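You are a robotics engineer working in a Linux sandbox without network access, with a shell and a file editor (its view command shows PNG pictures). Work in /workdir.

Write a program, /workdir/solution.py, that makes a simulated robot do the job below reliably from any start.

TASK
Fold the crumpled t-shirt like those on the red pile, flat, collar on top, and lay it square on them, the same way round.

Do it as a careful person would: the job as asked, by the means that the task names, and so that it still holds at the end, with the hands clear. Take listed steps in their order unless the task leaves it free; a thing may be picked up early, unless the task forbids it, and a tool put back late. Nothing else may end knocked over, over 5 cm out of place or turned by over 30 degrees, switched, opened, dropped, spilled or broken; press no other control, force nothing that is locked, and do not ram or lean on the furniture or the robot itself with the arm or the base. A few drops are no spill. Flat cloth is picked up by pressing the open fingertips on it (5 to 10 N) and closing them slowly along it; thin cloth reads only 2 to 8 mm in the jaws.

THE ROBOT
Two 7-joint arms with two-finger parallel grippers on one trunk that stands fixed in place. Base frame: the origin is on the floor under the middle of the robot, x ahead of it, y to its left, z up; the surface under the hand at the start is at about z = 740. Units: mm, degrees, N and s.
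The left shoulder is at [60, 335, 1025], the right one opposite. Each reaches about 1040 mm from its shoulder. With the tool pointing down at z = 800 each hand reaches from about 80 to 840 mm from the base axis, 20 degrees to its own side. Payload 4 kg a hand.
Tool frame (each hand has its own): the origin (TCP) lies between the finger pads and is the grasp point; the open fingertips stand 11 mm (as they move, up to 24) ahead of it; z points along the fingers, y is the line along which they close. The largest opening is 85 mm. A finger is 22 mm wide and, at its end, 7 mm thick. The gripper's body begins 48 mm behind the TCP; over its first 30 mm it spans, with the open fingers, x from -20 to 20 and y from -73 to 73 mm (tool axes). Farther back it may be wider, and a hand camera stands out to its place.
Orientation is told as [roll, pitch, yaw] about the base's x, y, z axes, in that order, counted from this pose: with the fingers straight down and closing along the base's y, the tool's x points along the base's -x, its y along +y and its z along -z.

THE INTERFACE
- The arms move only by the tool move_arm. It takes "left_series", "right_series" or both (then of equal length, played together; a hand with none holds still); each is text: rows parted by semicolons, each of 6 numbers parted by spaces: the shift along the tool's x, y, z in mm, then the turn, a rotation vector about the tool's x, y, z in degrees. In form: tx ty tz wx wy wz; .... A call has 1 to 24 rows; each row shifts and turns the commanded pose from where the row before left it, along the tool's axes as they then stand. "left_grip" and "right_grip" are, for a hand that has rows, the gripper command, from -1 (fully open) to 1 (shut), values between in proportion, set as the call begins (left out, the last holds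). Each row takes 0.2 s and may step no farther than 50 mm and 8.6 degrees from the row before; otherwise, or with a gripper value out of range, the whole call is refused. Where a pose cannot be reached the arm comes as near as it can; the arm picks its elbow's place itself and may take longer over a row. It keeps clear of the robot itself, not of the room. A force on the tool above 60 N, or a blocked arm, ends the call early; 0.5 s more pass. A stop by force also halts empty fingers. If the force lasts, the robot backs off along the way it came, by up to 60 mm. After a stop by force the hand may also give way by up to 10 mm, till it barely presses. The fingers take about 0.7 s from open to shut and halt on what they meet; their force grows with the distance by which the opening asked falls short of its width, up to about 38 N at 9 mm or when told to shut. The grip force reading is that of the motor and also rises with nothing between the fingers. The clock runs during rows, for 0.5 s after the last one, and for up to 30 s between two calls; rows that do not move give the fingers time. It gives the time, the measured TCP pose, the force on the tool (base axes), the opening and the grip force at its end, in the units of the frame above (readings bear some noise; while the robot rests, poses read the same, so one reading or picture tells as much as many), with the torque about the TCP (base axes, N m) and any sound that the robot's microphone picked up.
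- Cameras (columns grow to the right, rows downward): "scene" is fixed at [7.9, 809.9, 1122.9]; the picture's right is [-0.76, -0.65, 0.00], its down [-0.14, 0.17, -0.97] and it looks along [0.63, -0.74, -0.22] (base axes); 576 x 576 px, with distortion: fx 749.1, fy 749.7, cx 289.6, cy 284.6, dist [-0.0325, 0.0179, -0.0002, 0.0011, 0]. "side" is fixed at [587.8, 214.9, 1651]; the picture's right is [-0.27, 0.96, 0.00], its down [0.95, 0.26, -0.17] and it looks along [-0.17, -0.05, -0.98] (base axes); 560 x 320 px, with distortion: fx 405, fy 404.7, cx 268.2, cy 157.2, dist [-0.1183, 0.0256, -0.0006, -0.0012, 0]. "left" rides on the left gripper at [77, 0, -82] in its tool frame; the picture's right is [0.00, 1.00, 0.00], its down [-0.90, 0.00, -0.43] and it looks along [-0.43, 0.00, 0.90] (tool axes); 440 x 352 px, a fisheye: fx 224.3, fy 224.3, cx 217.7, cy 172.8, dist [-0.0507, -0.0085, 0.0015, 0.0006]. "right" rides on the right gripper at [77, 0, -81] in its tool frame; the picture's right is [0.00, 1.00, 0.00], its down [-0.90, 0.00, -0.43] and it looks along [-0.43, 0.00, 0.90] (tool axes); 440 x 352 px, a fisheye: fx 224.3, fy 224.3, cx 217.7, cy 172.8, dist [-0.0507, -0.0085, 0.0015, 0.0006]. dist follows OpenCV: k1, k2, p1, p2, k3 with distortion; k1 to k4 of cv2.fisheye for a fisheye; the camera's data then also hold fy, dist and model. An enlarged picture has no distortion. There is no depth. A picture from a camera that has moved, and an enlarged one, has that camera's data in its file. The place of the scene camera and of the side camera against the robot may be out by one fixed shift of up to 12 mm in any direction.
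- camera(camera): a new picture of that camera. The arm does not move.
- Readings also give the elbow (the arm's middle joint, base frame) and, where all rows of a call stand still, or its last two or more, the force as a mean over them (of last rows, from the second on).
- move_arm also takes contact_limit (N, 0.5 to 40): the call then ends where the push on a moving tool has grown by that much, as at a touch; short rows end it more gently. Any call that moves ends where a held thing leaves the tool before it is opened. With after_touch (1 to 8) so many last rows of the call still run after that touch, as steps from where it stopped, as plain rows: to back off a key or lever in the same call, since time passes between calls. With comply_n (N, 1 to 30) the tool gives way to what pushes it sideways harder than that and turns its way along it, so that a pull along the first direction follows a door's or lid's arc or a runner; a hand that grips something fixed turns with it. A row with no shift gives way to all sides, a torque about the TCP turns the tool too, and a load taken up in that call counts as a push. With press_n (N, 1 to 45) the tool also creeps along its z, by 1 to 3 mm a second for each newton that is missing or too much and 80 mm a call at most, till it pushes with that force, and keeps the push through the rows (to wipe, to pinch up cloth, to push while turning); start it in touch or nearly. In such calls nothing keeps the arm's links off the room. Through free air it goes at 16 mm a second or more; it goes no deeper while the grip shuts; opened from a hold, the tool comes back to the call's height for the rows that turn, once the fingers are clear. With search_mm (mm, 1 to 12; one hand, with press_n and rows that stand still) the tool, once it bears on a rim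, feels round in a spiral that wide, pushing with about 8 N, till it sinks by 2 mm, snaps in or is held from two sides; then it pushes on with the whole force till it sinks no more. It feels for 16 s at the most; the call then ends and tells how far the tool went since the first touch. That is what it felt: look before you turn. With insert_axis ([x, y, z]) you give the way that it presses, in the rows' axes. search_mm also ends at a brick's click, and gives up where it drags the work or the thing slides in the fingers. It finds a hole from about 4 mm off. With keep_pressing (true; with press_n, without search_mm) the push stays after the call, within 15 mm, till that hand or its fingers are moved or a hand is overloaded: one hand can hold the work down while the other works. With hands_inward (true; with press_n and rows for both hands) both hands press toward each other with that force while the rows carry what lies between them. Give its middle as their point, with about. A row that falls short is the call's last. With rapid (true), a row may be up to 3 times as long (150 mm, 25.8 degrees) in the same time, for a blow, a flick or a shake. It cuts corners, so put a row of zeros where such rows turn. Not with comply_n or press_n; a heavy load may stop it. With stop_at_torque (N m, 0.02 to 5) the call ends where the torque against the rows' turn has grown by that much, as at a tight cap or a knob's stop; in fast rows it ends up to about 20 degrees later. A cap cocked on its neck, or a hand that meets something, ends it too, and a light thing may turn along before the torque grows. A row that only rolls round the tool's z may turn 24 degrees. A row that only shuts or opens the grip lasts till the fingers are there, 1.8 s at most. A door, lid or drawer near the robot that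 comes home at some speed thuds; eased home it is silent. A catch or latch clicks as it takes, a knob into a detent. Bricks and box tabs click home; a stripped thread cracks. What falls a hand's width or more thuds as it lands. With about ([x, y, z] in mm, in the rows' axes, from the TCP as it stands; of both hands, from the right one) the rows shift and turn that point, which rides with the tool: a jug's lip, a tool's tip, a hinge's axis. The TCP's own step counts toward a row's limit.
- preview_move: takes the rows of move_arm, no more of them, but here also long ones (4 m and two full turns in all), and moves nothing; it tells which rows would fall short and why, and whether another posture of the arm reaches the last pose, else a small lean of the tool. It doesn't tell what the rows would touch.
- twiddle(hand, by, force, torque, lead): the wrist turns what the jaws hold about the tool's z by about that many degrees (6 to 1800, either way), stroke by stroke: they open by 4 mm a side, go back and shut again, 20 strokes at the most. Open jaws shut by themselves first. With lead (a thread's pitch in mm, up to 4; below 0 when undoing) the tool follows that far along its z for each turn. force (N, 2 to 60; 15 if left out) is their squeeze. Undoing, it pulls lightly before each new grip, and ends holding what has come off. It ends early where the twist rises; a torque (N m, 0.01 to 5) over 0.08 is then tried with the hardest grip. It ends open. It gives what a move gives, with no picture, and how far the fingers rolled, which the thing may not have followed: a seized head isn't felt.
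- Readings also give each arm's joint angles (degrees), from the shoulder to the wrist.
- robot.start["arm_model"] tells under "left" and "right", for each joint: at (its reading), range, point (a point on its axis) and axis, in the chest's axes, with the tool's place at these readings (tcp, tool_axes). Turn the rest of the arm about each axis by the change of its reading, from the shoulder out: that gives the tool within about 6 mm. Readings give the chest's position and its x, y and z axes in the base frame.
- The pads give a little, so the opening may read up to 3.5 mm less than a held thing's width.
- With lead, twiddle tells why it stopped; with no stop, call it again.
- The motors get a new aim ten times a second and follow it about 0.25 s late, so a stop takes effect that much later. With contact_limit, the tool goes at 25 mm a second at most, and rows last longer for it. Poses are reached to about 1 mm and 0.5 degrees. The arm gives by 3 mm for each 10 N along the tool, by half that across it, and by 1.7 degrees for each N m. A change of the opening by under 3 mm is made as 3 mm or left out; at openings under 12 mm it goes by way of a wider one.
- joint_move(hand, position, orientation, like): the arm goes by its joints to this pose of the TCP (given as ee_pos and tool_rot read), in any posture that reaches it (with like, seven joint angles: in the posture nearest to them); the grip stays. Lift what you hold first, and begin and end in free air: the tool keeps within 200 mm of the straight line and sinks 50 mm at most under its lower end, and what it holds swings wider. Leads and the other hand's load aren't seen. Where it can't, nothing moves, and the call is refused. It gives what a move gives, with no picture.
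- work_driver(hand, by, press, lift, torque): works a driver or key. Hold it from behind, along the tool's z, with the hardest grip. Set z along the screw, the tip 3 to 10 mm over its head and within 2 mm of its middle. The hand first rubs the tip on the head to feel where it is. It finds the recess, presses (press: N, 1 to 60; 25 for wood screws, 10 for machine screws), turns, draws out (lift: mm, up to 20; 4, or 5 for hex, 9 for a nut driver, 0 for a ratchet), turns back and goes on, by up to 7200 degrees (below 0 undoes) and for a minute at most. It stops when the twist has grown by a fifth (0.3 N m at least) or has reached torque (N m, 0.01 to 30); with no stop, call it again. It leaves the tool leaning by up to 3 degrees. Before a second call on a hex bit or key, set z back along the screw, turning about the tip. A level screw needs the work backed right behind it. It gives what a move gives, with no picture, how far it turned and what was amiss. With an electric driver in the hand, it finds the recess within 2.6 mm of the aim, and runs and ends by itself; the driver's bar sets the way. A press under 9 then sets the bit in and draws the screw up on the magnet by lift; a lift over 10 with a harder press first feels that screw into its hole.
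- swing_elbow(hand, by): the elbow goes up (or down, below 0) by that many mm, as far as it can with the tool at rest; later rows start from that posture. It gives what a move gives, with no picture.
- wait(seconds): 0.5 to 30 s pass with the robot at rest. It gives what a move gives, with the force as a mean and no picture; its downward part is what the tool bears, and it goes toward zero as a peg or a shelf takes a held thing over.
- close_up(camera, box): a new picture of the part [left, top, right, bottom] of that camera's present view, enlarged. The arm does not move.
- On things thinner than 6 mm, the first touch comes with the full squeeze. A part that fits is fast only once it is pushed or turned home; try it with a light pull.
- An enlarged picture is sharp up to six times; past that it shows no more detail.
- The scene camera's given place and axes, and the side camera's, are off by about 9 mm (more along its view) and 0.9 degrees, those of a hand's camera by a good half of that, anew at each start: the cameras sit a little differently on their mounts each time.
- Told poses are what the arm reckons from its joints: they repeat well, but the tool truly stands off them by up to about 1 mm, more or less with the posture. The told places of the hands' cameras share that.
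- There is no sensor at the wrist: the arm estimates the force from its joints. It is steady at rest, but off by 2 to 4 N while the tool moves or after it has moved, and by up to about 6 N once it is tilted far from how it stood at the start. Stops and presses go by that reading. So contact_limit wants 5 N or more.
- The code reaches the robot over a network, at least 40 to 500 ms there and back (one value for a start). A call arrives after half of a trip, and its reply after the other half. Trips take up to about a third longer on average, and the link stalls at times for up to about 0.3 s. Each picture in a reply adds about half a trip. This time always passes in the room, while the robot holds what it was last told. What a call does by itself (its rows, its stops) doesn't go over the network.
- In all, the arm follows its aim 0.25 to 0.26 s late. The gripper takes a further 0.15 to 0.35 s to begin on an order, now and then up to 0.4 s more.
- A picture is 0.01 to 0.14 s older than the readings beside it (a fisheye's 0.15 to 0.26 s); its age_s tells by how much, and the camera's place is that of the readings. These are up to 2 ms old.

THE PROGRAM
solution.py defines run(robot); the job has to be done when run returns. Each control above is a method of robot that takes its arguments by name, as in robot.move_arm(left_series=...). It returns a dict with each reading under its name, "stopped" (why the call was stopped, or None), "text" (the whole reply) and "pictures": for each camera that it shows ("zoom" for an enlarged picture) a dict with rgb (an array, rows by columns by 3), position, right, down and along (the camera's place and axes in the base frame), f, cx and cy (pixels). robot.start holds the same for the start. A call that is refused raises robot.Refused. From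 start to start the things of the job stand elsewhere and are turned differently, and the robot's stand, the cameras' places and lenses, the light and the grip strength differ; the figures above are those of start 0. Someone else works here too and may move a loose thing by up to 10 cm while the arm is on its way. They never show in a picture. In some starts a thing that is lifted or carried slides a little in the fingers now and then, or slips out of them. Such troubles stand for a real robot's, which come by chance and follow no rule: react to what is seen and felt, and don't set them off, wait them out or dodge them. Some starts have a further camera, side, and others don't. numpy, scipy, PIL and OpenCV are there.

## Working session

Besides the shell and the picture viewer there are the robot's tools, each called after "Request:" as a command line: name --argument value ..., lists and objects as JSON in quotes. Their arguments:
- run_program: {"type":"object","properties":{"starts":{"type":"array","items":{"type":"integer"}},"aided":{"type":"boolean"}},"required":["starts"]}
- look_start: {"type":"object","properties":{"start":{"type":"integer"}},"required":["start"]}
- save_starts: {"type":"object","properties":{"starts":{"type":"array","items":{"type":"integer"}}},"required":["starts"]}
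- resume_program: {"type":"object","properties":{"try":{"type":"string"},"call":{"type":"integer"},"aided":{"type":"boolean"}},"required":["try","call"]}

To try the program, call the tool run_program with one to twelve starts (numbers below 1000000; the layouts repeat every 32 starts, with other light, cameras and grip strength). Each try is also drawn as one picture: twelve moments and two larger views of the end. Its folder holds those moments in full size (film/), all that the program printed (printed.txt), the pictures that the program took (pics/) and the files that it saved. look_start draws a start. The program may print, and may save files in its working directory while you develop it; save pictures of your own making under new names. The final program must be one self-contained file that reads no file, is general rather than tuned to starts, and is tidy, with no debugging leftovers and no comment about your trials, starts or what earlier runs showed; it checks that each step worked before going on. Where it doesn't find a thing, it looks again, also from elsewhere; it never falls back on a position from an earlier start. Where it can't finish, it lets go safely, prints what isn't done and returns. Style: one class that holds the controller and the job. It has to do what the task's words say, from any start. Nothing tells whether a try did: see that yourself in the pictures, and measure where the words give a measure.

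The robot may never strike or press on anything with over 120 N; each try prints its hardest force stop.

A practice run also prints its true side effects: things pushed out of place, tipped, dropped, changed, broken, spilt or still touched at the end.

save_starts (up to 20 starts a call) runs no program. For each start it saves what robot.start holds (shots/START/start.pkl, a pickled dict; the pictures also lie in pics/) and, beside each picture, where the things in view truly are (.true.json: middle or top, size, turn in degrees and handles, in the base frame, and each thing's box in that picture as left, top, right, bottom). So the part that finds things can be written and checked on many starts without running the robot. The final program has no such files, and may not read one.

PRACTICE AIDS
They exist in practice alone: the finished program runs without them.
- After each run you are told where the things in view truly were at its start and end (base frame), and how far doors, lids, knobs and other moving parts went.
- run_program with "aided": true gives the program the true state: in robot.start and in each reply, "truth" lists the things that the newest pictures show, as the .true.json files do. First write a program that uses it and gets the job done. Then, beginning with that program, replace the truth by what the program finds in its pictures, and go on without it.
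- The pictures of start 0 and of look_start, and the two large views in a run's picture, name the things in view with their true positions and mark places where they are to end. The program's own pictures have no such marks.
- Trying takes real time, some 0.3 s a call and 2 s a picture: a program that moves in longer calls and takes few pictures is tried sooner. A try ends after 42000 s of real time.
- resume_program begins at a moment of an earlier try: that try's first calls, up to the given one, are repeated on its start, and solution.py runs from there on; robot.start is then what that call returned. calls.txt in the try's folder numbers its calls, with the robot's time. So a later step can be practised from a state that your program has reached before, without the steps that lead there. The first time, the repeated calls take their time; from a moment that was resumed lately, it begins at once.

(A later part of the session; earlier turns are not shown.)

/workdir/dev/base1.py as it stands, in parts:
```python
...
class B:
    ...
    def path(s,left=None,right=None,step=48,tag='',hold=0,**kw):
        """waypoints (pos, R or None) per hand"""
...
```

Request:
run_program --starts '[1,4,8,11,13,19,30,31]' --aided true

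```text
start 1: the program ran to its end; ended at 40 s after 14 calls; force stops 0; side effects: none; picture: runs/004_start1/film.png
truly, at the start (base frame, mm): red kids t-shirt middle [451.0, -53.0, 766.0], its own corners (two of the hem, then the upper outer ends) [[467.0, -63.0, 741.0], [445.0, 0.0, 741.0], [430.0, 40.0, 745.0], [502.0, -138.0, 741.0]], the middle of its top edge [472.0, 60.0, 741.0], 24% lying open; folded kids t-shirt middle [396.0, -361.0, 771.0], turned -109.0 degrees; folded kids t-shirt middle [406.0, -359.0, 750.0], turned -112.0 degrees
truly, at the end (base frame, mm): red kids t-shirt middle [515.0, 419.0, 756.0], its own corners (two of the hem, then the upper outer ends) [[556.0, 214.0, 746.0], [493.0, 252.0, 742.0], [435.0, 517.0, 742.0], [601.0, 369.0, 760.0]], the middle of its top edge [516.0, 589.0, 752.0], 35% lying open; folded kids t-shirt middle [396.0, -361.0, 771.0], turned -109.0 degrees; folded kids t-shirt middle [406.0, -359.0, 750.0], turned -112.0 degrees
], [430.0, 40.0, 745.0], [502.0, -138.0, 741.0]], 'lies_open': 0.24, 'neck': [472.0, 60.0, 741.0]}
grasp [433.26383885  64.48245903]
[  14.1] #5 t=20.6 pre (11 rows) stop=None l:[434.4, 63.8, 789.4] [0.1, -0.1, -109.9] F[1.9, 0.0, -0.6] w40.5 q[36, 39, 1, 103, -1, 37, -104] r:[449.9, -399.7, 1150.3] [0.2, 0.2, -179.8] F[0.2, 0.1, -0.2] w85.2 q[-11, 11, -1, 74, 0, 93, 10]
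[  24.3] #6 t=22.0 press stop=None l:[434.4, 64.0, 777.8] [0.1, -0.1, -109.9] F[0.8, -1.0, -0.1] w40.5 q[36, 40, 1, 103, -1, 35, -104] r:[450.0, -399.7, 1150.2] [0.2, 0.2, -179.8] F[0.3, 0.1, -0.2] w85.2 q[-11, 11, -1, 74, 0, 93, 10]
[  60.8] #7 t=24.7 shut stop=None l:[434.3, 63.7, 768.2] [0.2, -0.2, -109.9] F[0.7, 0.1, 7.5] w1.5 q[35, 42, 1, 103, -1, 34, -103] r:[449.8, -399.7, 1150.3] [0.2, 0.2, -179.8] F[0.2, 0.1, -0.2] w85.2 q[-11, 11, -1, 74, 0, 93, 10]
[ 100.5] #8 t=28.9 lift (18 rows) stop=None l:[599.5, 248.6, 1377.8] [0.1, 50.0, -179.7] F[0.8, -1.2, -1.9] w1.5 q[-1, 4, -18, 60, 15, 66, -16] r:[450.0, -399.7, 1150.3] [0.2, 0.2, -179.8] F[0.0, 0.4, -0.3] w85.2 q[-11, 11, -1, 74, 0, 93, 10]
[ 120.4] #9 t=31.5 view (6 rows) stop=None l:[598.8, 249.2, 1378.0] [0.1, 50.1, -179.7] F[1.3, 1.2, -1.8] w1.5 q[-1, 4, -18, 61, 15, 66, -16] r:[479.8, -249.5, 1050.2] [-0.3, 60.4, -90.5] F[-1.1, 0.4, 1.0] w85.2 q[-60, 45, -62, 95, -22, 67, 104]
   truth {'centre': [607.0, 249.0, 1123.0], 'top_z': 1359.0, 'own_corners': [[596.0, 255.0, 910.0], [545.0, 278.0, 953.0], [589.0, 305.0, 1163.0], [611.0, 177.0, 1067.0]], 'lies_open': 0.11, 'neck': [639.0, 233.0, 1314.0]}
[ 168.4] #11 t=36.3 lay (21 rows) stop=None l:[500.7, 622.9, 790.8] [0.2, 0.0, -180.0] F[1.3, -0.5, -0.6] w1.5 q[-41, 47, -13, 87, 13, 47, 23] r:[480.3, -250.0, 1049.9] [-0.3, 60.4, -90.5] F[0.3, 0.7, 0.3] w85.2 q[-60, 45, -62, 95, -22, 67, 104]
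[ 180.7] #12 t=37.6 open stop=None l:[500.6, 623.2, 791.9] [0.0, -0.1, -179.9] F[1.2, -2.3, -3.1] w40.5 q[-41, 46, -13, 87, 13, 47, 23] r:[480.2, -250.1, 1049.9] [-0.3, 60.4, -90.5] F[0.1, 0.7, 0.2] w85.2 q[-60, 45, -62, 95, -22, 67, 104]
[ 188.3] #13 t=39.6 up (6 rows) stop=None l:[478.1, 327.9, 1218.4] [-0.2, 10.1, 179.8] F[0.9, -0.8, -0.9] w40.5 q[-19, 9, -26, 66, 5, 95, -4] r:[480.1, -250.4, 1049.9] [-0.3, 60.4, -90.5] F[-0.3, 1.8, -0.8] w85.2 q[-60, 45, -62, 95, -22, 67, 104]
   truth {'centre': [515.0, 419.0, 756.0], 'top_z': 789.0, 'own_corners': [[556.0, 214.0, 746.0], [493.0, 252.0, 742.0], [435.0, 517.0, 742.0], [601.0, 369.0, 760.0]], 'lies_open': 0.35, 'neck': [516.0, 589.0, 752.0]}

start 4: the program ran to its end; ended at 42 s after 14 calls; force stops 0; side effects: none; picture: runs/004_start4/film.png
truly, at the start (base frame, mm): red kids t-shirt middle [492.0, 9.0, 766.0], its own corners (two of the hem, then the upper outer ends) [[507.0, -4.0, 741.0], [494.0, 62.0, 741.0], [486.0, 103.0, 745.0], [530.0, -83.0, 741.0]], the middle of its top edge [531.0, 117.0, 741.0], 24% lying open; folded kids t-shirt middle [530.0, -348.0, 771.0], turned -123.0 degrees; folded kids t-shirt middle [538.0, -346.0, 750.0], turned -125.0 degrees
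truly, at the end (base frame, mm): red kids t-shirt middle [491.0, 449.0, 756.0], its own corners (two of the hem, then the upper outer ends) [[501.0, 227.0, 751.0], [527.0, 293.0, 742.0], [508.0, 519.0, 741.0], [586.0, 386.0, 741.0]], the middle of its top edge [517.0, 602.0, 742.0], 35% lying open; folded kids t-shirt middle [530.0, -348.0, 771.0], turned -123.0 degrees; folded kids t-shirt middle [538.0, -346.0, 750.0], turned -125.0 degrees
0, 741.0], [494.0, 62.0, 741.0], [486.0, 103.0, 745.0], [530.0, -83.0, 741.0]], 'lies_open': 0.24, 'neck': [531.0, 117.0, 741.0]}
grasp [501.26383885 128.48245903]
[  13.6] #5 t=20.6 pre (11 rows) stop=None l:[501.3, 130.1, 789.6] [0.0, -0.1, -109.8] F[1.0, -0.8, -0.3] w40.4 q[26, 41, 3, 97, -3, 40, -91] r:[450.3, -400.2, 1150.6] [0.0, 0.0, 179.9] F[0.7, 1.2, -0.2] w85.2 q[-9, 11, 0, 74, 0, 94, 10]
[  23.2] #6 t=22.1 press stop=None l:[501.5, 130.0, 778.5] [0.0, -0.1, -109.9] F[0.9, 0.2, 0.8] w40.4 q[26, 43, 3, 98, -3, 39, -91] r:[450.3, -400.2, 1150.5] [0.0, 0.0, 179.9] F[0.8, 1.1, 0.0] w85.2 q[-9, 11, 0, 74, 0, 94, 10]
[  70.5] #7 t=26.0 shut stop=None l:[502.1, 128.9, 769.9] [0.1, -0.1, -109.9] F[1.4, -0.2, 5.0] w3.2 q[26, 43, 3, 98, -3, 37, -91] r:[450.2, -400.3, 1150.6] [0.0, 0.0, 179.9] F[0.6, 1.2, 0.0] w85.2 q[-9, 11, 0, 74, 0, 94, 10]
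[ 117.6] #8 t=30.2 lift (18 rows) stop=None l:[598.4, 249.4, 1376.8] [-0.4, 49.8, 180.0] F[1.6, -2.2, -0.9] w3.2 q[6, 4, -10, 61, 14, 66, -16] r:[450.4, -400.1, 1150.5] [0.0, 0.0, 179.9] F[1.1, 1.5, -0.2] w85.2 q[-9, 11, 0, 74, 0, 94, 10]
[ 144.4] #9 t=33.0 view (6 rows) stop=None l:[597.9, 249.4, 1377.6] [-0.1, 50.1, -179.7] F[1.1, -3.4, 0.6] w3.2 q[6, 3, -10, 61, 14, 66, -16] r:[479.2, -250.1, 1049.4] [0.6, 60.2, -89.4] F[1.9, -0.1, 1.5] w85.2 q[-60, 45, -62, 95, -22, 67, 105]
   truth {'centre': [587.0, 248.0, 1159.0], 'top_z': 1374.0, 'own_corners': [[590.0, 240.0, 941.0], [581.0, 282.0, 973.0], [625.0, 300.0, 1165.0], [644.0, 227.0, 1090.0]], 'lies_open': 0.1, 'neck': [639.0, 242.0, 1339.0]}
[ 196.8] #11 t=38.2 lay (21 rows) stop=None l:[502.2, 622.0, 789.3] [0.0, 0.1, 179.9] F[-1.0, -0.1, -0.3] w3.2 q[-38, 46, -7, 87, 7, 46, 28] r:[479.3, -249.8, 1049.4] [0.4, 60.1, -89.6] F[1.3, 0.2, 1.5] w85.2 q[-60, 45, -62, 95, -22, 67, 105]
[ 207.5] #12 t=39.5 open stop=None l:[501.3, 621.7, 790.0] [-0.1, 0.1, 179.9] F[-0.8, 0.5, -0.9] w40.4 q[-37, 46, -7, 87, 7, 46, 27] r:[479.2, -249.8, 1049.5] [0.4, 60.1, -89.6] F[1.1, 0.0, 1.4] w85.2 q[-60, 45, -62, 95, -22, 67, 105]
[ 215.3] #13 t=41.5 up (6 rows) stop=None l:[480.0, 330.0, 1220.5] [0.0, 10.2, 179.9] F[-0.3, 1.9, -0.8] w40.4 q[-13, 9, -16, 65, 3, 95, -2] r:[479.2, -250.2, 1049.4] [0.4, 60.0, -89.6] F[0.8, 0.3, 1.6] w85.2 q[-60, 45, -62, 95, -22, 67, 105]
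   truth {'centre': [491.0, 449.0, 756.0], 'top_z': 790.0, 'own_corners': [[501.0, 227.0, 751.0], [527.0, 293.0, 742.0], [508.0, 519.0, 741.0], [586.0, 386.0, 741.0]], 'lies_open': 0.35, 'neck': [517.0, 602.0, 742.0]}

start 8: the program ran to its end; ended at 42 s after 14 calls; force stops 0; side effects: none; picture: runs/004_start8/film.png
truly, at the start (base frame, mm): red kids t-shirt middle [578.0, 24.0, 766.0], its own corners (two of the hem, then the upper outer ends) [[596.0, 18.0, 741.0], [559.0, 74.0, 741.0], [536.0, 109.0, 745.0], [648.0, -47.0, 741.0]], the middle of its top edge [572.0, 138.0, 741.0], 24% lying open; folded kids t-shirt middle [520.0, -338.0, 771.0], turned -112.0 degrees; folded kids t-shirt middle [529.0, -334.0, 750.0], turned -115.0 degrees
truly, at the end (base frame, mm): red kids t-shirt middle [503.0, 423.0, 755.0], its own corners (two of the hem, then the upper outer ends) [[520.0, 423.0, 742.0], [562.0, 207.0, 753.0], [514.0, 232.0, 741.0], [480.0, 629.0, 741.0]], the middle of its top edge [459.0, 437.0, 742.0], 43% lying open; folded kids t-shirt middle [520.0, -338.0, 771.0], turned -112.0 degrees; folded kids t-shirt middle [529.0, -334.0, 750.0], turned -115.0 degrees
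, 74.0, 741.0], [536.0, 109.0, 745.0], [648.0, -47.0, 741.0]], 'lies_open': 0.24, 'neck': [572.0, 138.0, 741.0]}
grasp [657.26383885 -54.48245903]
[  15.6] #5 t=20.2 pre (11 rows) stop=None l:[657.9, -53.7, 790.7] [-0.2, 0.1, 109.8] F[-0.9, -1.9, 0.1] w40.0 q[29, 72, -15, 27, 15, 80, 33] r:[450.2, -399.8, 1150.2] [0.1, -0.1, 180.0] F[0.3, 1.1, -0.1] w85.1 q[-12, 11, -2, 74, 0, 94, 9]
[  29.3] #6 t=21.8 press stop=None l:[657.3, -53.5, 777.3] [-0.2, 0.0, 109.8] F[-1.0, -1.0, 1.1] w40.0 q[29, 73, -15, 28, 15, 78, 33] r:[450.2, -399.8, 1150.1] [0.1, -0.1, 180.0] F[0.4, 1.2, -0.2] w85.1 q[-12, 11, -2, 74, 0, 94, 9]
[  77.3] #7 t=25.4 shut stop=None l:[658.9, -54.9, 768.7] [-0.3, 0.4, 109.8] F[-1.1, -0.2, 6.7] w4.9 q[29, 74, -15, 29, 14, 77, 33] r:[450.0, -399.8, 1150.2] [0.1, -0.1, 180.0] F[0.3, 1.3, -0.1] w85.1 q[-12, 11, -2, 74, 0, 94, 9]
[ 146.5] #8 t=30.5 lift (18 rows) stop=None l:[601.9, 247.0, 1377.1] [-0.5, 49.5, 179.4] F[-0.6, 0.0, -0.7] w4.3 q[13, 4, -2, 60, 12, 67, -14] r:[450.3, -399.9, 1150.1] [0.1, -0.1, 180.0] F[-1.1, 0.6, 0.6] w85.1 q[-12, 11, -2, 74, 0, 94, 9]
[ 177.5] #9 t=33.1 view (6 rows) stop=None l:[601.3, 247.8, 1377.0] [-0.5, 49.8, 179.8] F[-0.9, 1.0, -0.1] w4.3 q[13, 4, -2, 60, 13, 66, -15] r:[479.6, -249.6, 1050.3] [0.3, 60.2, -89.6] F[0.1, -0.3, 0.4] w85.1 q[-60, 46, -63, 95, -21, 67, 104]
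   truth {'centre': [594.0, 246.0, 1139.0], 'top_z': 1386.0, 'own_corners': [[645.0, 307.0, 1090.0], [602.0, 180.0, 929.0], [563.0, 218.0, 931.0], [615.0, 249.0, 1348.0]], 'lies_open': 0.11, 'neck': [570.0, 302.0, 1148.0]}
[ 222.7] #11 t=38.0 lay (21 rows) stop=None l:[500.4, 620.5, 789.3] [0.0, -0.2, 179.8] F[-1.2, -3.5, -0.6] w4.3 q[-33, 46, 0, 88, 0, 46, 33] r:[479.7, -249.7, 1050.2] [0.1, 60.2, -90.0] F[-0.2, 0.7, 0.0] w85.1 q[-60, 46, -63, 95, -21, 66, 104]
[ 231.6] #12 t=39.4 open stop=None l:[500.1, 620.8, 789.3] [-0.1, -0.3, 179.8] F[-1.2, -3.2, -0.5] w40.3 q[-33, 45, 0, 88, 0, 46, 33] r:[479.6, -249.7, 1050.2] [0.1, 60.1, -89.9] F[-0.3, 0.9, 0.1] w85.1 q[-60, 46, -63, 95, -21, 66, 104]
[ 237.5] #13 t=41.3 up (6 rows) stop=None l:[478.2, 330.6, 1221.4] [0.1, 10.5, -179.7] F[-1.0, -0.6, 0.0] w40.3 q[-7, 8, -8, 66, 1, 95, -1] r:[479.8, -249.7, 1050.1] [0.1, 60.1, -89.9] F[0.4, -1.0, 0.1] w85.1 q[-60, 46, -63, 95, -21, 66, 104]
   truth {'centre': [503.0, 423.0, 755.0], 'top_z': 789.0, 'own_corners': [[520.0, 423.0, 742.0], [562.0, 207.0, 753.0], [514.0, 232.0, 741.0], [480.0, 629.0, 741.0]], 'lies_open': 0.43, 'neck': [459.0, 437.0, 742.0]}

start 11: the program ran to its end; ended at 43 s after 14 calls; force stops 0; side effects: none; picture: runs/004_start11/film.png
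truly, at the start (base frame, mm): red kids t-shirt middle [455.0, -17.0, 766.0], its own corners (two of the hem, then the upper outer ends) [[472.0, -24.0, 741.0], [440.0, 34.0, 741.0], [419.0, 71.0, 745.0], [519.0, -93.0, 741.0]], the middle of its top edge [458.0, 98.0, 741.0], 24% lying open; folded kids t-shirt middle [544.0, -444.0, 771.0], turned -68.0 degrees; folded kids t-shirt middle [552.0, -436.0, 750.0], turned -70.0 degrees
truly, at the end (base frame, mm): red kids t-shirt middle [521.0, 411.0, 756.0], its own corners (two of the hem, then the upper outer ends) [[622.0, 380.0, 742.0], [469.0, 206.0, 752.0], [549.0, 235.0, 741.0], [549.0, 610.0, 741.0]], the middle of its top edge [533.0, 445.0, 747.0], 37% lying open; folded kids t-shirt middle [544.0, -444.0, 771.0], turned -68.0 degrees; folded kids t-shirt middle [552.0, -436.0, 750.0], turned -70.0 degrees
.0], [419.0, 71.0, 745.0], [519.0, -93.0, 741.0]], 'lies_open': 0.24, 'neck': [458.0, 98.0, 741.0]}
grasp [ 527.07179677 -106.        ]
[  14.6] #5 t=20.4 pre (10 rows) stop=None l:[527.8, -106.6, 790.5] [0.0, 0.1, 150.1] F[0.2, 1.3, 1.4] w39.9 q[35, 60, -17, 57, 16, 64, -22] r:[450.2, -400.0, 1150.5] [0.1, 0.1, -179.9] F[1.0, -1.1, -0.2] w85.1 q[-11, 11, -1, 74, 0, 93, 10]
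[  23.0] #6 t=21.8 press stop=None l:[527.9, -106.7, 784.2] [0.0, 0.1, 150.1] F[-0.1, 2.1, 2.2] w39.9 q[35, 60, -17, 58, 16, 63, -22] r:[450.2, -400.0, 1150.5] [0.1, 0.1, -179.9] F[1.0, -1.2, -0.2] w85.1 q[-11, 11, -1, 74, 0, 93, 10]
[  76.5] #7 t=26.9 shut stop=None l:[528.5, -107.5, 768.2] [0.1, 0.2, 150.1] F[-0.7, 2.4, 6.8] w1.9 q[36, 61, -16, 58, 16, 61, -22] r:[450.1, -400.0, 1150.5] [0.1, 0.1, -179.9] F[1.0, -1.1, -0.2] w85.1 q[-11, 11, -1, 74, 0, 93, 10]
[ 118.1] #8 t=31.3 lift (18 rows) stop=None l:[601.6, 249.8, 1376.0] [-0.1, 49.7, 179.7] F[3.0, -0.5, 0.4] w1.9 q[7, 4, -8, 60, 13, 66, -14] r:[450.3, -400.0, 1150.4] [0.1, 0.2, -179.9] F[1.3, -0.5, -0.8] w85.1 q[-11, 11, -1, 74, 0, 93, 10]
[ 140.0] #9 t=34.0 view (6 rows) stop=None l:[600.7, 250.3, 1375.9] [-0.1, 49.8, 179.7] F[2.0, -1.0, -0.1] w1.9 q[7, 4, -8, 61, 13, 66, -14] r:[479.8, -249.5, 1049.7] [-0.5, 60.1, -90.5] F[0.1, -1.5, -2.7] w85.1 q[-60, 45, -62, 95, -22, 67, 104]
   truth {'centre': [612.0, 250.0, 1118.0], 'top_z': 1380.0, 'own_corners': [[661.0, 193.0, 1077.0], [551.0, 276.0, 913.0], [611.0, 286.0, 907.0], [632.0, 220.0, 1354.0]], 'lies_open': 0.11, 'neck': [671.0, 242.0, 1124.0]}
[ 184.9] #11 t=39.0 lay (21 rows) stop=None l:[501.9, 619.4, 789.0] [0.1, 0.4, -179.9] F[0.0, 0.5, 1.2] w1.9 q[-37, 46, -7, 88, 6, 45, 28] r:[479.7, -249.8, 1049.6] [-0.7, 60.0, -90.8] F[-0.7, -3.4, -1.6] w85.1 q[-60, 45, -62, 95, -22, 67, 104]
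[ 197.0] #12 t=40.6 open stop=None l:[501.8, 619.3, 789.4] [-0.1, 0.3, -179.9] F[0.1, 0.6, 1.3] w39.9 q[-37, 46, -6, 88, 6, 45, 27] r:[479.6, -249.9, 1049.6] [-0.7, 60.0, -90.8] F[-0.8, -3.4, -1.5] w85.1 q[-60, 45, -62, 95, -22, 67, 104]
[ 205.0] #13 t=42.6 up (6 rows) stop=None l:[480.1, 331.2, 1221.1] [-0.1, 10.0, -179.9] F[0.1, 0.5, 0.9] w39.9 q[-12, 9, -16, 65, 3, 95, -2] r:[479.5, -250.1, 1049.7] [-0.7, 60.0, -90.8] F[0.7, -4.1, -1.9] w85.1 q[-60, 45, -62, 95, -22, 67, 104]
   truth {'centre': [521.0, 411.0, 756.0], 'top_z': 782.0, 'own_corners': [[622.0, 380.0, 742.0], [469.0, 206.0, 752.0], [549.0, 235.0, 741.0], [549.0, 610.0, 741.0]], 'lies_open': 0.37, 'neck': [533.0, 445.0, 747.0]}

start 13: the program ran to its end; ended at 42 s after 14 calls; force stops 0; side effects: none; picture: runs/004_start13/film.png
truly, at the start (base frame, mm): red kids t-shirt middle [375.0, 17.0, 766.0], its own corners (two of the hem, then the upper outer ends) [[389.0, 4.0, 741.0], [381.0, 71.0, 741.0], [375.0, 112.0, 745.0], [406.0, -77.0, 741.0]], the middle of its top edge [421.0, 123.0, 741.0], 24% lying open; folded kids t-shirt middle [406.0, -319.0, 771.0], turned -89.0 degrees; folded kids t-shirt middle [416.0, -315.0, 750.0], turned -92.0 degrees
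truly, at the end (base frame, mm): red kids t-shirt middle [563.0, 461.0, 758.0], its own corners (two of the hem, then the upper outer ends) [[583.0, 559.0, 742.0], [546.0, 579.0, 741.0], [678.0, 374.0, 741.0], [582.0, 385.0, 741.0]], the middle of its top edge [585.0, 317.0, 743.0], 32% lying open; folded kids t-shirt middle [406.0, -319.0, 771.0], turned -89.0 degrees; folded kids t-shirt middle [416.0, -315.0, 750.0], turned -92.0 degrees
41.0], [381.0, 71.0, 741.0], [375.0, 112.0, 745.0], [406.0, -77.0, 741.0]], 'lies_open': 0.24, 'neck': [421.0, 123.0, 741.0]}
grasp [284.  42.]
[  13.5] #5 t=21.1 pre (9 rows) stop=None l:[285.8, 43.4, 788.5] [0.0, 0.3, 179.7] F[-0.6, 1.7, 0.2] w39.6 q[41, 33, -14, 121, 18, 27, -69] r:[450.2, -399.8, 1149.9] [0.1, -0.2, -179.7] F[-0.9, 1.3, -0.5] w85.2 q[-10, 11, 0, 74, 0, 94, 10]
[  23.8] #6 t=22.6 press stop=None l:[285.2, 43.1, 779.5] [0.0, 0.4, 179.7] F[-0.3, 1.7, 0.9] w39.6 q[41, 34, -13, 121, 19, 25, -70] r:[450.1, -399.9, 1149.9] [0.1, -0.2, -179.7] F[-1.0, 1.2, -0.5] w85.2 q[-10, 11, 0, 74, 0, 94, 10]
[  70.0] #7 t=26.0 shut stop=None l:[286.6, 42.7, 769.1] [-0.1, 0.5, 179.8] F[-0.4, 2.4, 7.1] w5.1 q[42, 36, -12, 121, 19, 23, -70] r:[450.1, -399.9, 1149.9] [0.1, -0.2, -179.7] F[-0.9, 1.2, -0.4] w85.2 q[-10, 11, 0, 74, 0, 94, 10]
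[ 125.3] #8 t=30.6 lift (18 rows) stop=None l:[601.1, 250.8, 1376.5] [0.2, 49.9, -179.9] F[-3.4, -0.4, -2.1] w4.8 q[7, 4, -8, 61, 13, 66, -14] r:[450.2, -399.9, 1149.9] [0.1, -0.2, -179.7] F[-0.4, 0.5, -0.9] w85.2 q[-10, 11, 0, 74, 0, 94, 10]
[ 154.8] #9 t=33.4 view (6 rows) stop=None l:[600.9, 251.0, 1376.4] [0.2, 49.8, -179.9] F[-2.2, -0.8, -2.1] w4.8 q[7, 4, -8, 61, 13, 66, -14] r:[481.1, -249.6, 1050.9] [0.3, 60.1, -89.9] F[2.2, 2.3, 0.9] w85.2 q[-60, 45, -62, 95, -22, 67, 104]
   truth {'centre': [650.0, 244.0, 1204.0], 'top_z': 1392.0, 'own_corners': [[697.0, 303.0, 1294.0], [670.0, 308.0, 1308.0], [716.0, 270.0, 1076.0], [669.0, 277.0, 1031.0]], 'lies_open': 0.1, 'neck': [661.0, 222.0, 1044.0]}
[ 210.7] #11 t=38.5 lay (21 rows) stop=None l:[500.7, 621.0, 790.4] [-0.1, 0.2, 180.0] F[-0.7, 1.4, 0.1] w4.8 q[-37, 46, -6, 88, 6, 45, 28] r:[481.1, -249.9, 1050.7] [0.2, 60.0, -90.2] F[2.7, 3.0, 0.5] w85.2 q[-60, 45, -62, 95, -22, 67, 104]
[ 220.6] #12 t=39.8 open stop=None l:[500.8, 620.8, 790.4] [-0.2, 0.1, -180.0] F[-0.9, 2.0, -0.9] w39.9 q[-37, 46, -6, 88, 6, 45, 28] r:[481.0, -250.0, 1050.8] [0.2, 60.0, -90.2] F[2.7, 3.1, 0.6] w85.2 q[-60, 45, -62, 95, -22, 67, 104]
[ 224.7] #13 t=41.9 up (6 rows) stop=None l:[479.7, 330.6, 1221.1] [-0.1, 10.0, -179.7] F[-1.3, 0.8, 0.7] w39.9 q[-12, 9, -15, 65, 3, 95, -2] r:[481.2, -250.0, 1050.7] [0.2, 60.0, -90.2] F[2.2, 2.6, 1.0] w85.2 q[-60, 45, -62, 95, -22, 67, 104]
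   truth {'centre': [563.0, 461.0, 758.0], 'top_z': 786.0, 'own_corners': [[583.0, 559.0, 742.0], [546.0, 579.0, 741.0], [678.0, 374.0, 741.0], [582.0, 385.0, 741.0]], 'lies_open': 0.32, 'neck': [585.0, 317.0, 743.0]}

start 19: the program ran to its end; ended at 40 s after 14 calls; force stops 0; side effects: none; picture: runs/004_start19/film.png
truly, at the start (base frame, mm): red kids t-shirt middle [514.0, 41.0, 766.0], its own corners (two of the hem, then the upper outer ends) [[533.0, 37.0, 741.0], [491.0, 89.0, 741.0], [465.0, 122.0, 745.0], [590.0, -23.0, 741.0]], the middle of its top edge [499.0, 155.0, 741.0], 24% lying open; folded kids t-shirt middle [511.0, -313.0, 771.0], turned -66.0 degrees; folded kids t-shirt middle [519.0, -307.0, 750.0], turned -68.0 degrees
truly, at the end (base frame, mm): red kids t-shirt middle [572.0, 456.0, 759.0], its own corners (two of the hem, then the upper outer ends) [[626.0, 343.0, 742.0], [568.0, 367.0, 742.0], [510.0, 439.0, 741.0], [628.0, 473.0, 741.0]], the middle of its top edge [510.0, 635.0, 742.0], 31% lying open; folded kids t-shirt middle [511.0, -313.0, 771.0], turned -66.0 degrees; folded kids t-shirt middle [519.0, -307.0, 750.0], turned -68.0 degrees
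[491.0, 89.0, 741.0], [465.0, 122.0, 745.0], [590.0, -23.0, 741.0]], 'lies_open': 0.24, 'neck': [499.0, 155.0, 741.0]}
grasp [471.14230088 151.87164446]
[  14.0] #5 t=20.2 pre (9 rows) stop=None l:[472.4, 153.1, 790.3] [-0.1, 0.0, 130.0] F[-0.2, 2.0, -0.6] w40.3 q[12, 40, -16, 104, 17, 37, 11] r:[450.0, -399.8, 1150.0] [0.2, 0.0, 179.9] F[0.3, 0.9, 0.2] w85.1 q[-9, 11, 0, 74, 0, 94, 10]
[  23.3] #6 t=21.6 press stop=None l:[471.6, 152.7, 777.0] [-0.1, 0.0, 130.0] F[-1.8, 2.9, -1.0] w40.3 q[12, 41, -15, 105, 17, 35, 10] r:[450.1, -399.7, 1150.0] [0.1, 0.0, 179.9] F[0.3, 1.0, 0.3] w85.1 q[-9, 11, 0, 74, 0, 94, 10]
[  55.9] #7 t=24.4 shut stop=None l:[473.3, 152.6, 770.2] [-0.2, 0.1, 130.0] F[-2.0, 0.7, 6.8] w3.3 q[13, 42, -15, 105, 18, 34, 10] r:[450.0, -399.8, 1150.0] [0.1, 0.0, 179.9] F[0.2, 1.0, 0.3] w85.1 q[-9, 11, 0, 74, 0, 94, 10]
[  95.8] #8 t=28.2 lift (16 rows) stop=None l:[599.9, 249.5, 1376.5] [-0.3, 49.5, 179.6] F[-1.0, -0.1, -4.9] w3.3 q[7, 4, -8, 60, 13, 67, -14] r:[450.3, -399.7, 1149.9] [0.2, 0.0, 179.9] F[0.6, 1.0, -0.2] w85.1 q[-9, 11, 0, 74, 0, 94, 10]
[ 120.7] #9 t=30.9 view (6 rows) stop=None l:[598.8, 250.1, 1376.3] [0.0, 49.9, 179.8] F[-2.8, 0.4, -2.1] w3.3 q[6, 3, -8, 61, 13, 66, -14] r:[479.6, -249.8, 1050.4] [0.0, 60.4, -90.0] F[-1.5, 1.4, 1.5] w85.1 q[-60, 45, -62, 95, -22, 67, 105]
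   truth {'centre': [647.0, 242.0, 1213.0], 'top_z': 1395.0, 'own_corners': [[682.0, 240.0, 1006.0], [642.0, 275.0, 1030.0], [600.0, 230.0, 1193.0], [695.0, 303.0, 1159.0]], 'lies_open': 0.11, 'neck': [629.0, 247.0, 1357.0]}
[ 171.3] #11 t=35.8 lay (21 rows) stop=None l:[500.6, 620.1, 789.1] [0.0, 0.0, -180.0] F[0.3, 1.1, -0.9] w3.3 q[-37, 46, -6, 88, 6, 46, 28] r:[479.5, -250.2, 1050.4] [-0.2, 60.3, -90.3] F[-1.1, 1.4, 2.0] w85.1 q[-60, 45, -62, 95, -22, 67, 105]
[ 185.1] #12 t=37.2 open stop=None l:[500.4, 620.3, 789.4] [-0.2, 0.0, -179.9] F[-1.7, 0.5, -1.7] w39.9 q[-37, 46, -6, 88, 6, 45, 28] r:[479.4, -250.2, 1050.4] [-0.2, 60.3, -90.3] F[-1.1, 1.3, 2.1] w85.1 q[-60, 45, -62, 95, -22, 67, 104]
[ 193.9] #13 t=39.3 up (6 rows) stop=None l:[479.2, 331.3, 1221.6] [0.0, 10.2, -180.0] F[-1.0, 1.5, -2.0] w39.9 q[-13, 9, -16, 65, 3, 95, -2] r:[479.4, -249.8, 1050.5] [-0.2, 60.3, -90.3] F[-0.6, 1.8, 1.5] w85.1 q[-60, 45, -62, 95, -22, 67, 104]
   truth {'centre': [572.0, 456.0, 759.0], 'top_z': 795.0, 'own_corners': [[626.0, 343.0, 742.0], [568.0, 367.0, 742.0], [510.0, 439.0, 741.0], [628.0, 473.0, 741.0]], 'lies_open': 0.31, 'neck': [510.0, 635.0, 742.0]}

start 30: the program ran to its end; ended at 48 s after 14 calls; force stops 0; side effects: none; picture: runs/004_start30/film.png
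truly, at the start (base frame, mm): red kids t-shirt middle [549.0, -49.0, 766.0], its own corners (two of the hem, then the upper outer ends) [[565.0, -59.0, 741.0], [543.0, 4.0, 741.0], [530.0, 44.0, 745.0], [598.0, -135.0, 741.0]], the middle of its top edge [573.0, 64.0, 741.0], 24% lying open; folded kids t-shirt middle [621.0, -324.0, 771.0], turned -83.0 degrees; folded kids t-shirt middle [633.0, -315.0, 750.0], turned -86.0 degrees
truly, at the end (base frame, mm): red kids t-shirt middle [503.0, 471.0, 758.0], its own corners (two of the hem, then the upper outer ends) [[513.0, 301.0, 753.0], [518.0, 313.0, 742.0], [436.0, 451.0, 741.0], [565.0, 441.0, 763.0]], the middle of its top edge [531.0, 612.0, 750.0], 33% lying open; folded kids t-shirt middle [621.0, -324.0, 771.0], turned -83.0 degrees; folded kids t-shirt middle [633.0, -315.0, 750.0], turned -86.0 degrees
0.0, 44.0, 745.0], [598.0, -135.0, 741.0]], 'lies_open': 0.24, 'neck': [573.0, 64.0, 741.0]}
grasp [596.48245903  13.26383885]
[  16.1] #5 t=22.2 pre (9 rows) stop=None l:[598.1, 14.3, 791.0] [-0.1, 0.3, -159.9] F[-2.6, -1.0, -1.2] w40.4 q[29, 56, -3, 63, 3, 60, -52] r:[450.1, -400.1, 1150.3] [-0.1, 0.1, -179.8] F[-0.2, -0.3, 1.0] w85.2 q[-12, 11, -2, 74, 0, 94, 10]
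[  34.9] #6 t=23.9 press stop=None l:[597.6, 14.6, 776.0] [-0.1, 0.3, -159.9] F[-2.6, -1.0, -1.5] w40.4 q[29, 57, -3, 63, 3, 58, -52] r:[450.2, -400.1, 1150.2] [-0.1, 0.1, -179.8] F[-0.1, -0.2, 0.9] w85.2 q[-12, 11, -2, 74, 0, 94, 10]
[ 134.9] #7 t=30.3 shut stop=None l:[599.7, 13.4, 768.7] [0.2, 0.5, -159.9] F[-3.6, -0.4, 7.0] w2.8 q[29, 58, -3, 63, 3, 57, -52] r:[450.0, -400.1, 1150.3] [-0.1, 0.1, -179.8] F[-0.1, -0.3, 0.8] w85.2 q[-12, 11, -2, 74, 0, 94, 10]
[ 182.2] #8 t=34.5 lift (16 rows) stop=None l:[601.2, 249.4, 1374.9] [-0.6, 49.4, 179.7] F[-2.3, -1.8, -4.6] w2.8 q[11, 4, -3, 60, 13, 67, -14] r:[450.2, -400.1, 1150.2] [-0.1, 0.1, -179.8] F[0.0, 0.0, 1.3] w85.2 q[-12, 11, -2, 74, 0, 94, 10]
[ 204.8] #9 t=37.5 view (6 rows) stop=None l:[601.3, 249.9, 1375.6] [-0.6, 49.6, 179.7] F[-3.5, -0.9, -5.2] w2.8 q[11, 4, -3, 60, 13, 66, -15] r:[480.0, -250.3, 1049.2] [0.1, 60.2, -90.1] F[-1.6, -1.5, -0.1] w85.2 q[-60, 45, -63, 95, -22, 66, 104]
   truth {'centre': [607.0, 249.0, 1200.0], 'top_z': 1372.0, 'own_corners': [[595.0, 219.0, 1021.0], [587.0, 276.0, 1013.0], [561.0, 299.0, 1120.0], [623.0, 187.0, 1194.0]], 'lies_open': 0.11, 'neck': [676.0, 284.0, 1340.0]}
[ 245.3] #11 t=43.3 lay (21 rows) stop=None l:[501.2, 617.9, 787.4] [0.5, 0.4, 179.8] F[-2.7, -1.4, -1.5] w2.8 q[-34, 46, -1, 88, 1, 45, 33] r:[479.9, -250.3, 1049.3] [-0.1, 60.1, -90.4] F[-1.2, -1.5, 0.0] w85.2 q[-60, 45, -63, 95, -22, 66, 104]
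[ 256.3] #12 t=44.9 open stop=None l:[501.9, 617.9, 788.1] [0.1, 0.2, 179.9] F[-2.0, -1.5, -0.4] w39.6 q[-34, 46, -1, 88, 1, 45, 32] r:[479.9, -250.2, 1049.3] [-0.1, 60.1, -90.4] F[-1.4, -1.5, 0.2] w85.2 q[-60, 45, -63, 95, -22, 66, 104]
[ 265.0] #13 t=47.3 up (6 rows) stop=None l:[480.0, 330.5, 1220.5] [0.0, 9.9, -179.9] F[-2.3, -1.5, -2.8] w39.6 q[-8, 9, -10, 65, 2, 95, -1] r:[479.9, -250.4, 1049.3] [-0.1, 60.1, -90.4] F[-1.0, -2.3, -0.2] w85.2 q[-60, 45, -63, 95, -22, 66, 104]
   truth {'centre': [503.0, 471.0, 758.0], 'top_z': 797.0, 'own_corners': [[513.0, 301.0, 753.0], [518.0, 313.0, 742.0], [436.0, 451.0, 741.0], [565.0, 441.0, 763.0]], 'lies_open': 0.33, 'neck': [531.0, 612.0, 750.0]}

start 31: the program ran to its end; ended at 42 s after 14 calls; force stops 0; side effects: none; picture: runs/004_start31/film.png
truly, at the start (base frame, mm): red kids t-shirt middle [451.0, 38.0, 766.0], its own corners (two of the hem, then the upper outer ends) [[465.0, 26.0, 741.0], [454.0, 92.0, 741.0], [447.0, 133.0, 745.0], [485.0, -54.0, 741.0]], the middle of its top edge [493.0, 145.0, 741.0], 24% lying open; folded kids t-shirt middle [516.0, -302.0, 771.0], turned -83.0 degrees; folded kids t-shirt middle [528.0, -293.0, 750.0], turned -86.0 degrees
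truly, at the end (base frame, mm): red kids t-shirt middle [558.0, 528.0, 762.0], its own corners (two of the hem, then the upper outer ends) [[562.0, 488.0, 754.0], [554.0, 504.0, 760.0], [549.0, 429.0, 741.0], [541.0, 377.0, 742.0]], the middle of its top edge [608.0, 507.0, 747.0], 25% lying open; folded kids t-shirt middle [516.0, -302.0, 771.0], turned -83.0 degrees; folded kids t-shirt middle [528.0, -293.0, 750.0], turned -86.0 degrees
1.0], [447.0, 133.0, 745.0], [485.0, -54.0, 741.0]], 'lies_open': 0.24, 'neck': [493.0, 145.0, 741.0]}
grasp [379.14230088  -7.87164446]
[  17.1] #5 t=19.7 pre (10 rows) stop=None l:[378.6, -7.7, 789.9] [0.0, 0.0, -130.1] F[-1.0, 0.5, -0.8] w40.0 q[43, 40, -5, 101, 5, 38, -100] r:[450.0, -400.0, 1149.6] [0.0, -0.1, 180.0] F[2.5, 0.7, -1.9] w85.2 q[-10, 11, 0, 74, 0, 94, 10]
[  34.0] #6 t=21.1 press stop=None l:[378.8, -8.1, 777.0] [0.1, 0.0, -130.2] F[-0.3, -0.4, 0.3] w40.0 q[43, 41, -4, 102, 5, 36, -101] r:[450.0, -400.0, 1149.5] [0.0, -0.1, 180.0] F[2.4, 0.7, -2.0] w85.2 q[-10, 11, 0, 74, 0, 94, 10]
[ 126.1] #7 t=27.0 shut stop=None l:[379.1, -8.2, 768.4] [-0.1, 0.2, -129.9] F[-0.8, 1.6, 7.1] w6.8 q[43, 42, -4, 102, 5, 35, -101] r:[449.9, -400.0, 1149.6] [0.0, -0.1, 180.0] F[2.6, 0.8, -1.9] w85.2 q[-10, 11, 0, 74, 0, 94, 10]
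[ 179.5] #8 t=31.1 lift (17 rows) stop=None l:[601.0, 253.2, 1375.5] [0.6, 49.7, -179.6] F[-1.1, 0.2, -1.7] w6.5 q[-3, 4, -20, 60, 14, 66, -15] r:[450.1, -399.9, 1149.5] [0.0, -0.1, 180.0] F[1.6, 0.3, -1.0] w85.2 q[-10, 11, 0, 74, 0, 94, 10]
[ 203.1] #9 t=33.7 view (6 rows) stop=None l:[601.0, 253.2, 1375.2] [0.5, 49.8, -179.6] F[-1.3, -0.5, -1.0] w6.5 q[-3, 4, -20, 61, 14, 66, -15] r:[479.9, -249.9, 1050.8] [0.4, 60.1, -89.5] F[3.2, 0.4, -1.8] w85.2 q[-60, 45, -63, 95, -22, 67, 104]
   truth {'centre': [658.0, 248.0, 1289.0], 'top_z': 1402.0, 'own_corners': [[644.0, 213.0, 1240.0], [645.0, 280.0, 1226.0], [659.0, 289.0, 1173.0], [659.0, 179.0, 1167.0]], 'lies_open': 0.16, 'neck': [725.0, 307.0, 1232.0]}
[ 247.5] #11 t=38.5 lay (21 rows) stop=None l:[501.4, 621.7, 790.3] [0.1, 0.2, -179.9] F[-1.4, -0.8, 0.1] w6.5 q[-43, 47, -16, 87, 15, 47, 21] r:[479.9, -250.2, 1050.7] [0.3, 60.0, -89.8] F[3.2, 0.8, -2.1] w85.2 q[-60, 45, -63, 95, -22, 67, 104]
[ 258.4] #12 t=39.9 open stop=None l:[501.2, 620.9, 790.2] [0.1, 0.2, -179.9] F[-0.7, 0.0, -0.2] w40.5 q[-43, 47, -16, 87, 15, 47, 20] r:[479.8, -250.2, 1050.8] [0.3, 60.0, -89.8] F[3.3, 0.7, -2.0] w85.2 q[-60, 45, -63, 95, -22, 67, 104]
[ 266.0] #13 t=41.8 up (6 rows) stop=None l:[479.8, 328.8, 1219.7] [-0.4, 9.9, 180.0] F[-0.3, 0.2, -0.4] w40.5 q[-20, 10, -27, 65, 6, 95, -5] r:[480.0, -250.1, 1050.7] [0.3, 60.0, -89.8] F[3.0, 0.9, -1.3] w85.2 q[-60, 45, -63, 95, -22, 67, 104]
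   truth {'centre': [558.0, 528.0, 762.0], 'top_z': 808.0, 'own_corners': [[562.0, 488.0, 754.0], [554.0, 504.0, 760.0], [549.0, 429.0, 741.0], [541.0, 377.0, 742.0]], 'lies_open': 0.25, 'neck': [608.0, 507.0, 747.0]}
```

```bash
cd /workdir; cat > dev/mont.py <<'E'
import sys,glob,cv2,numpy as np,re
def mont(files,cols,out='dev/v.png',crop=None,scale=1,labels=None):
    T=[]
    for i,f in enumerate(files):
        im=cv2.imread(f) if isinstance(f,str) else f
        if crop: im=im[crop[0]:crop[1],crop[2]:crop[3]]
        if scale!=1: im=cv2.resize(im,None,fx=scale,fy=scale,interpolation=cv2.INTER_AREA if scale<1 else cv2.INTER_CUBIC)
        im=np.ascontiguousarray(im)
        lab=labels[i] if labels else (re.sub(r'runs/|start|pics/|\.png|\.jpg','',f) if isinstance(f,str) else '')
        cv2.putText(im,lab,(3,13),0,0.45,(0,0,0),3); cv2.putText(im,lab,(3,13),0,0.45,(0,255,255),1); T.append(im)
    h=max(t.shape[0] for t in T); w=max(t.shape[1] for t in T)
    T=[np.pad(t,((0,h-t.shape[0]),(0,w-t.shape[1]),(0,0))) for t in T]
    while len(T)%cols: T.append(T[0]*0)
    cv2.imwrite(out,np.vstack([np.hstack(T[i:i+cols]) for i in range(0,len(T),cols)]))
def nat(s): return [int(x) if x.isdigit() else x for x in re.split(r'(\d+)',s)]
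def G(p): return sorted(glob.glob(p),key=nat)
if __name__=='__main__':
    a=sys.argv
    mont(G(a[1]),int(a[2]),scale=float(a[3]) if len(a)>3 else 1,crop=[int(v) for v in a[4].split(',')] if len(a)>4 else None)
E
python3 - <<'E'
import sys; sys.path.insert(0,'dev')
from mont import *
A=[cv2.resize(cv2.imread(f)[130:420,170:530],(440,352),interpolation=cv2.INTER_CUBIC) for f in G('runs/004*/o02*')]
B=[cv2.imread(G(d+'/pics/*right.png')[-1]) for d in G('runs/004*')]
mont(A+B,4)
E
```

```text
(no output)
```

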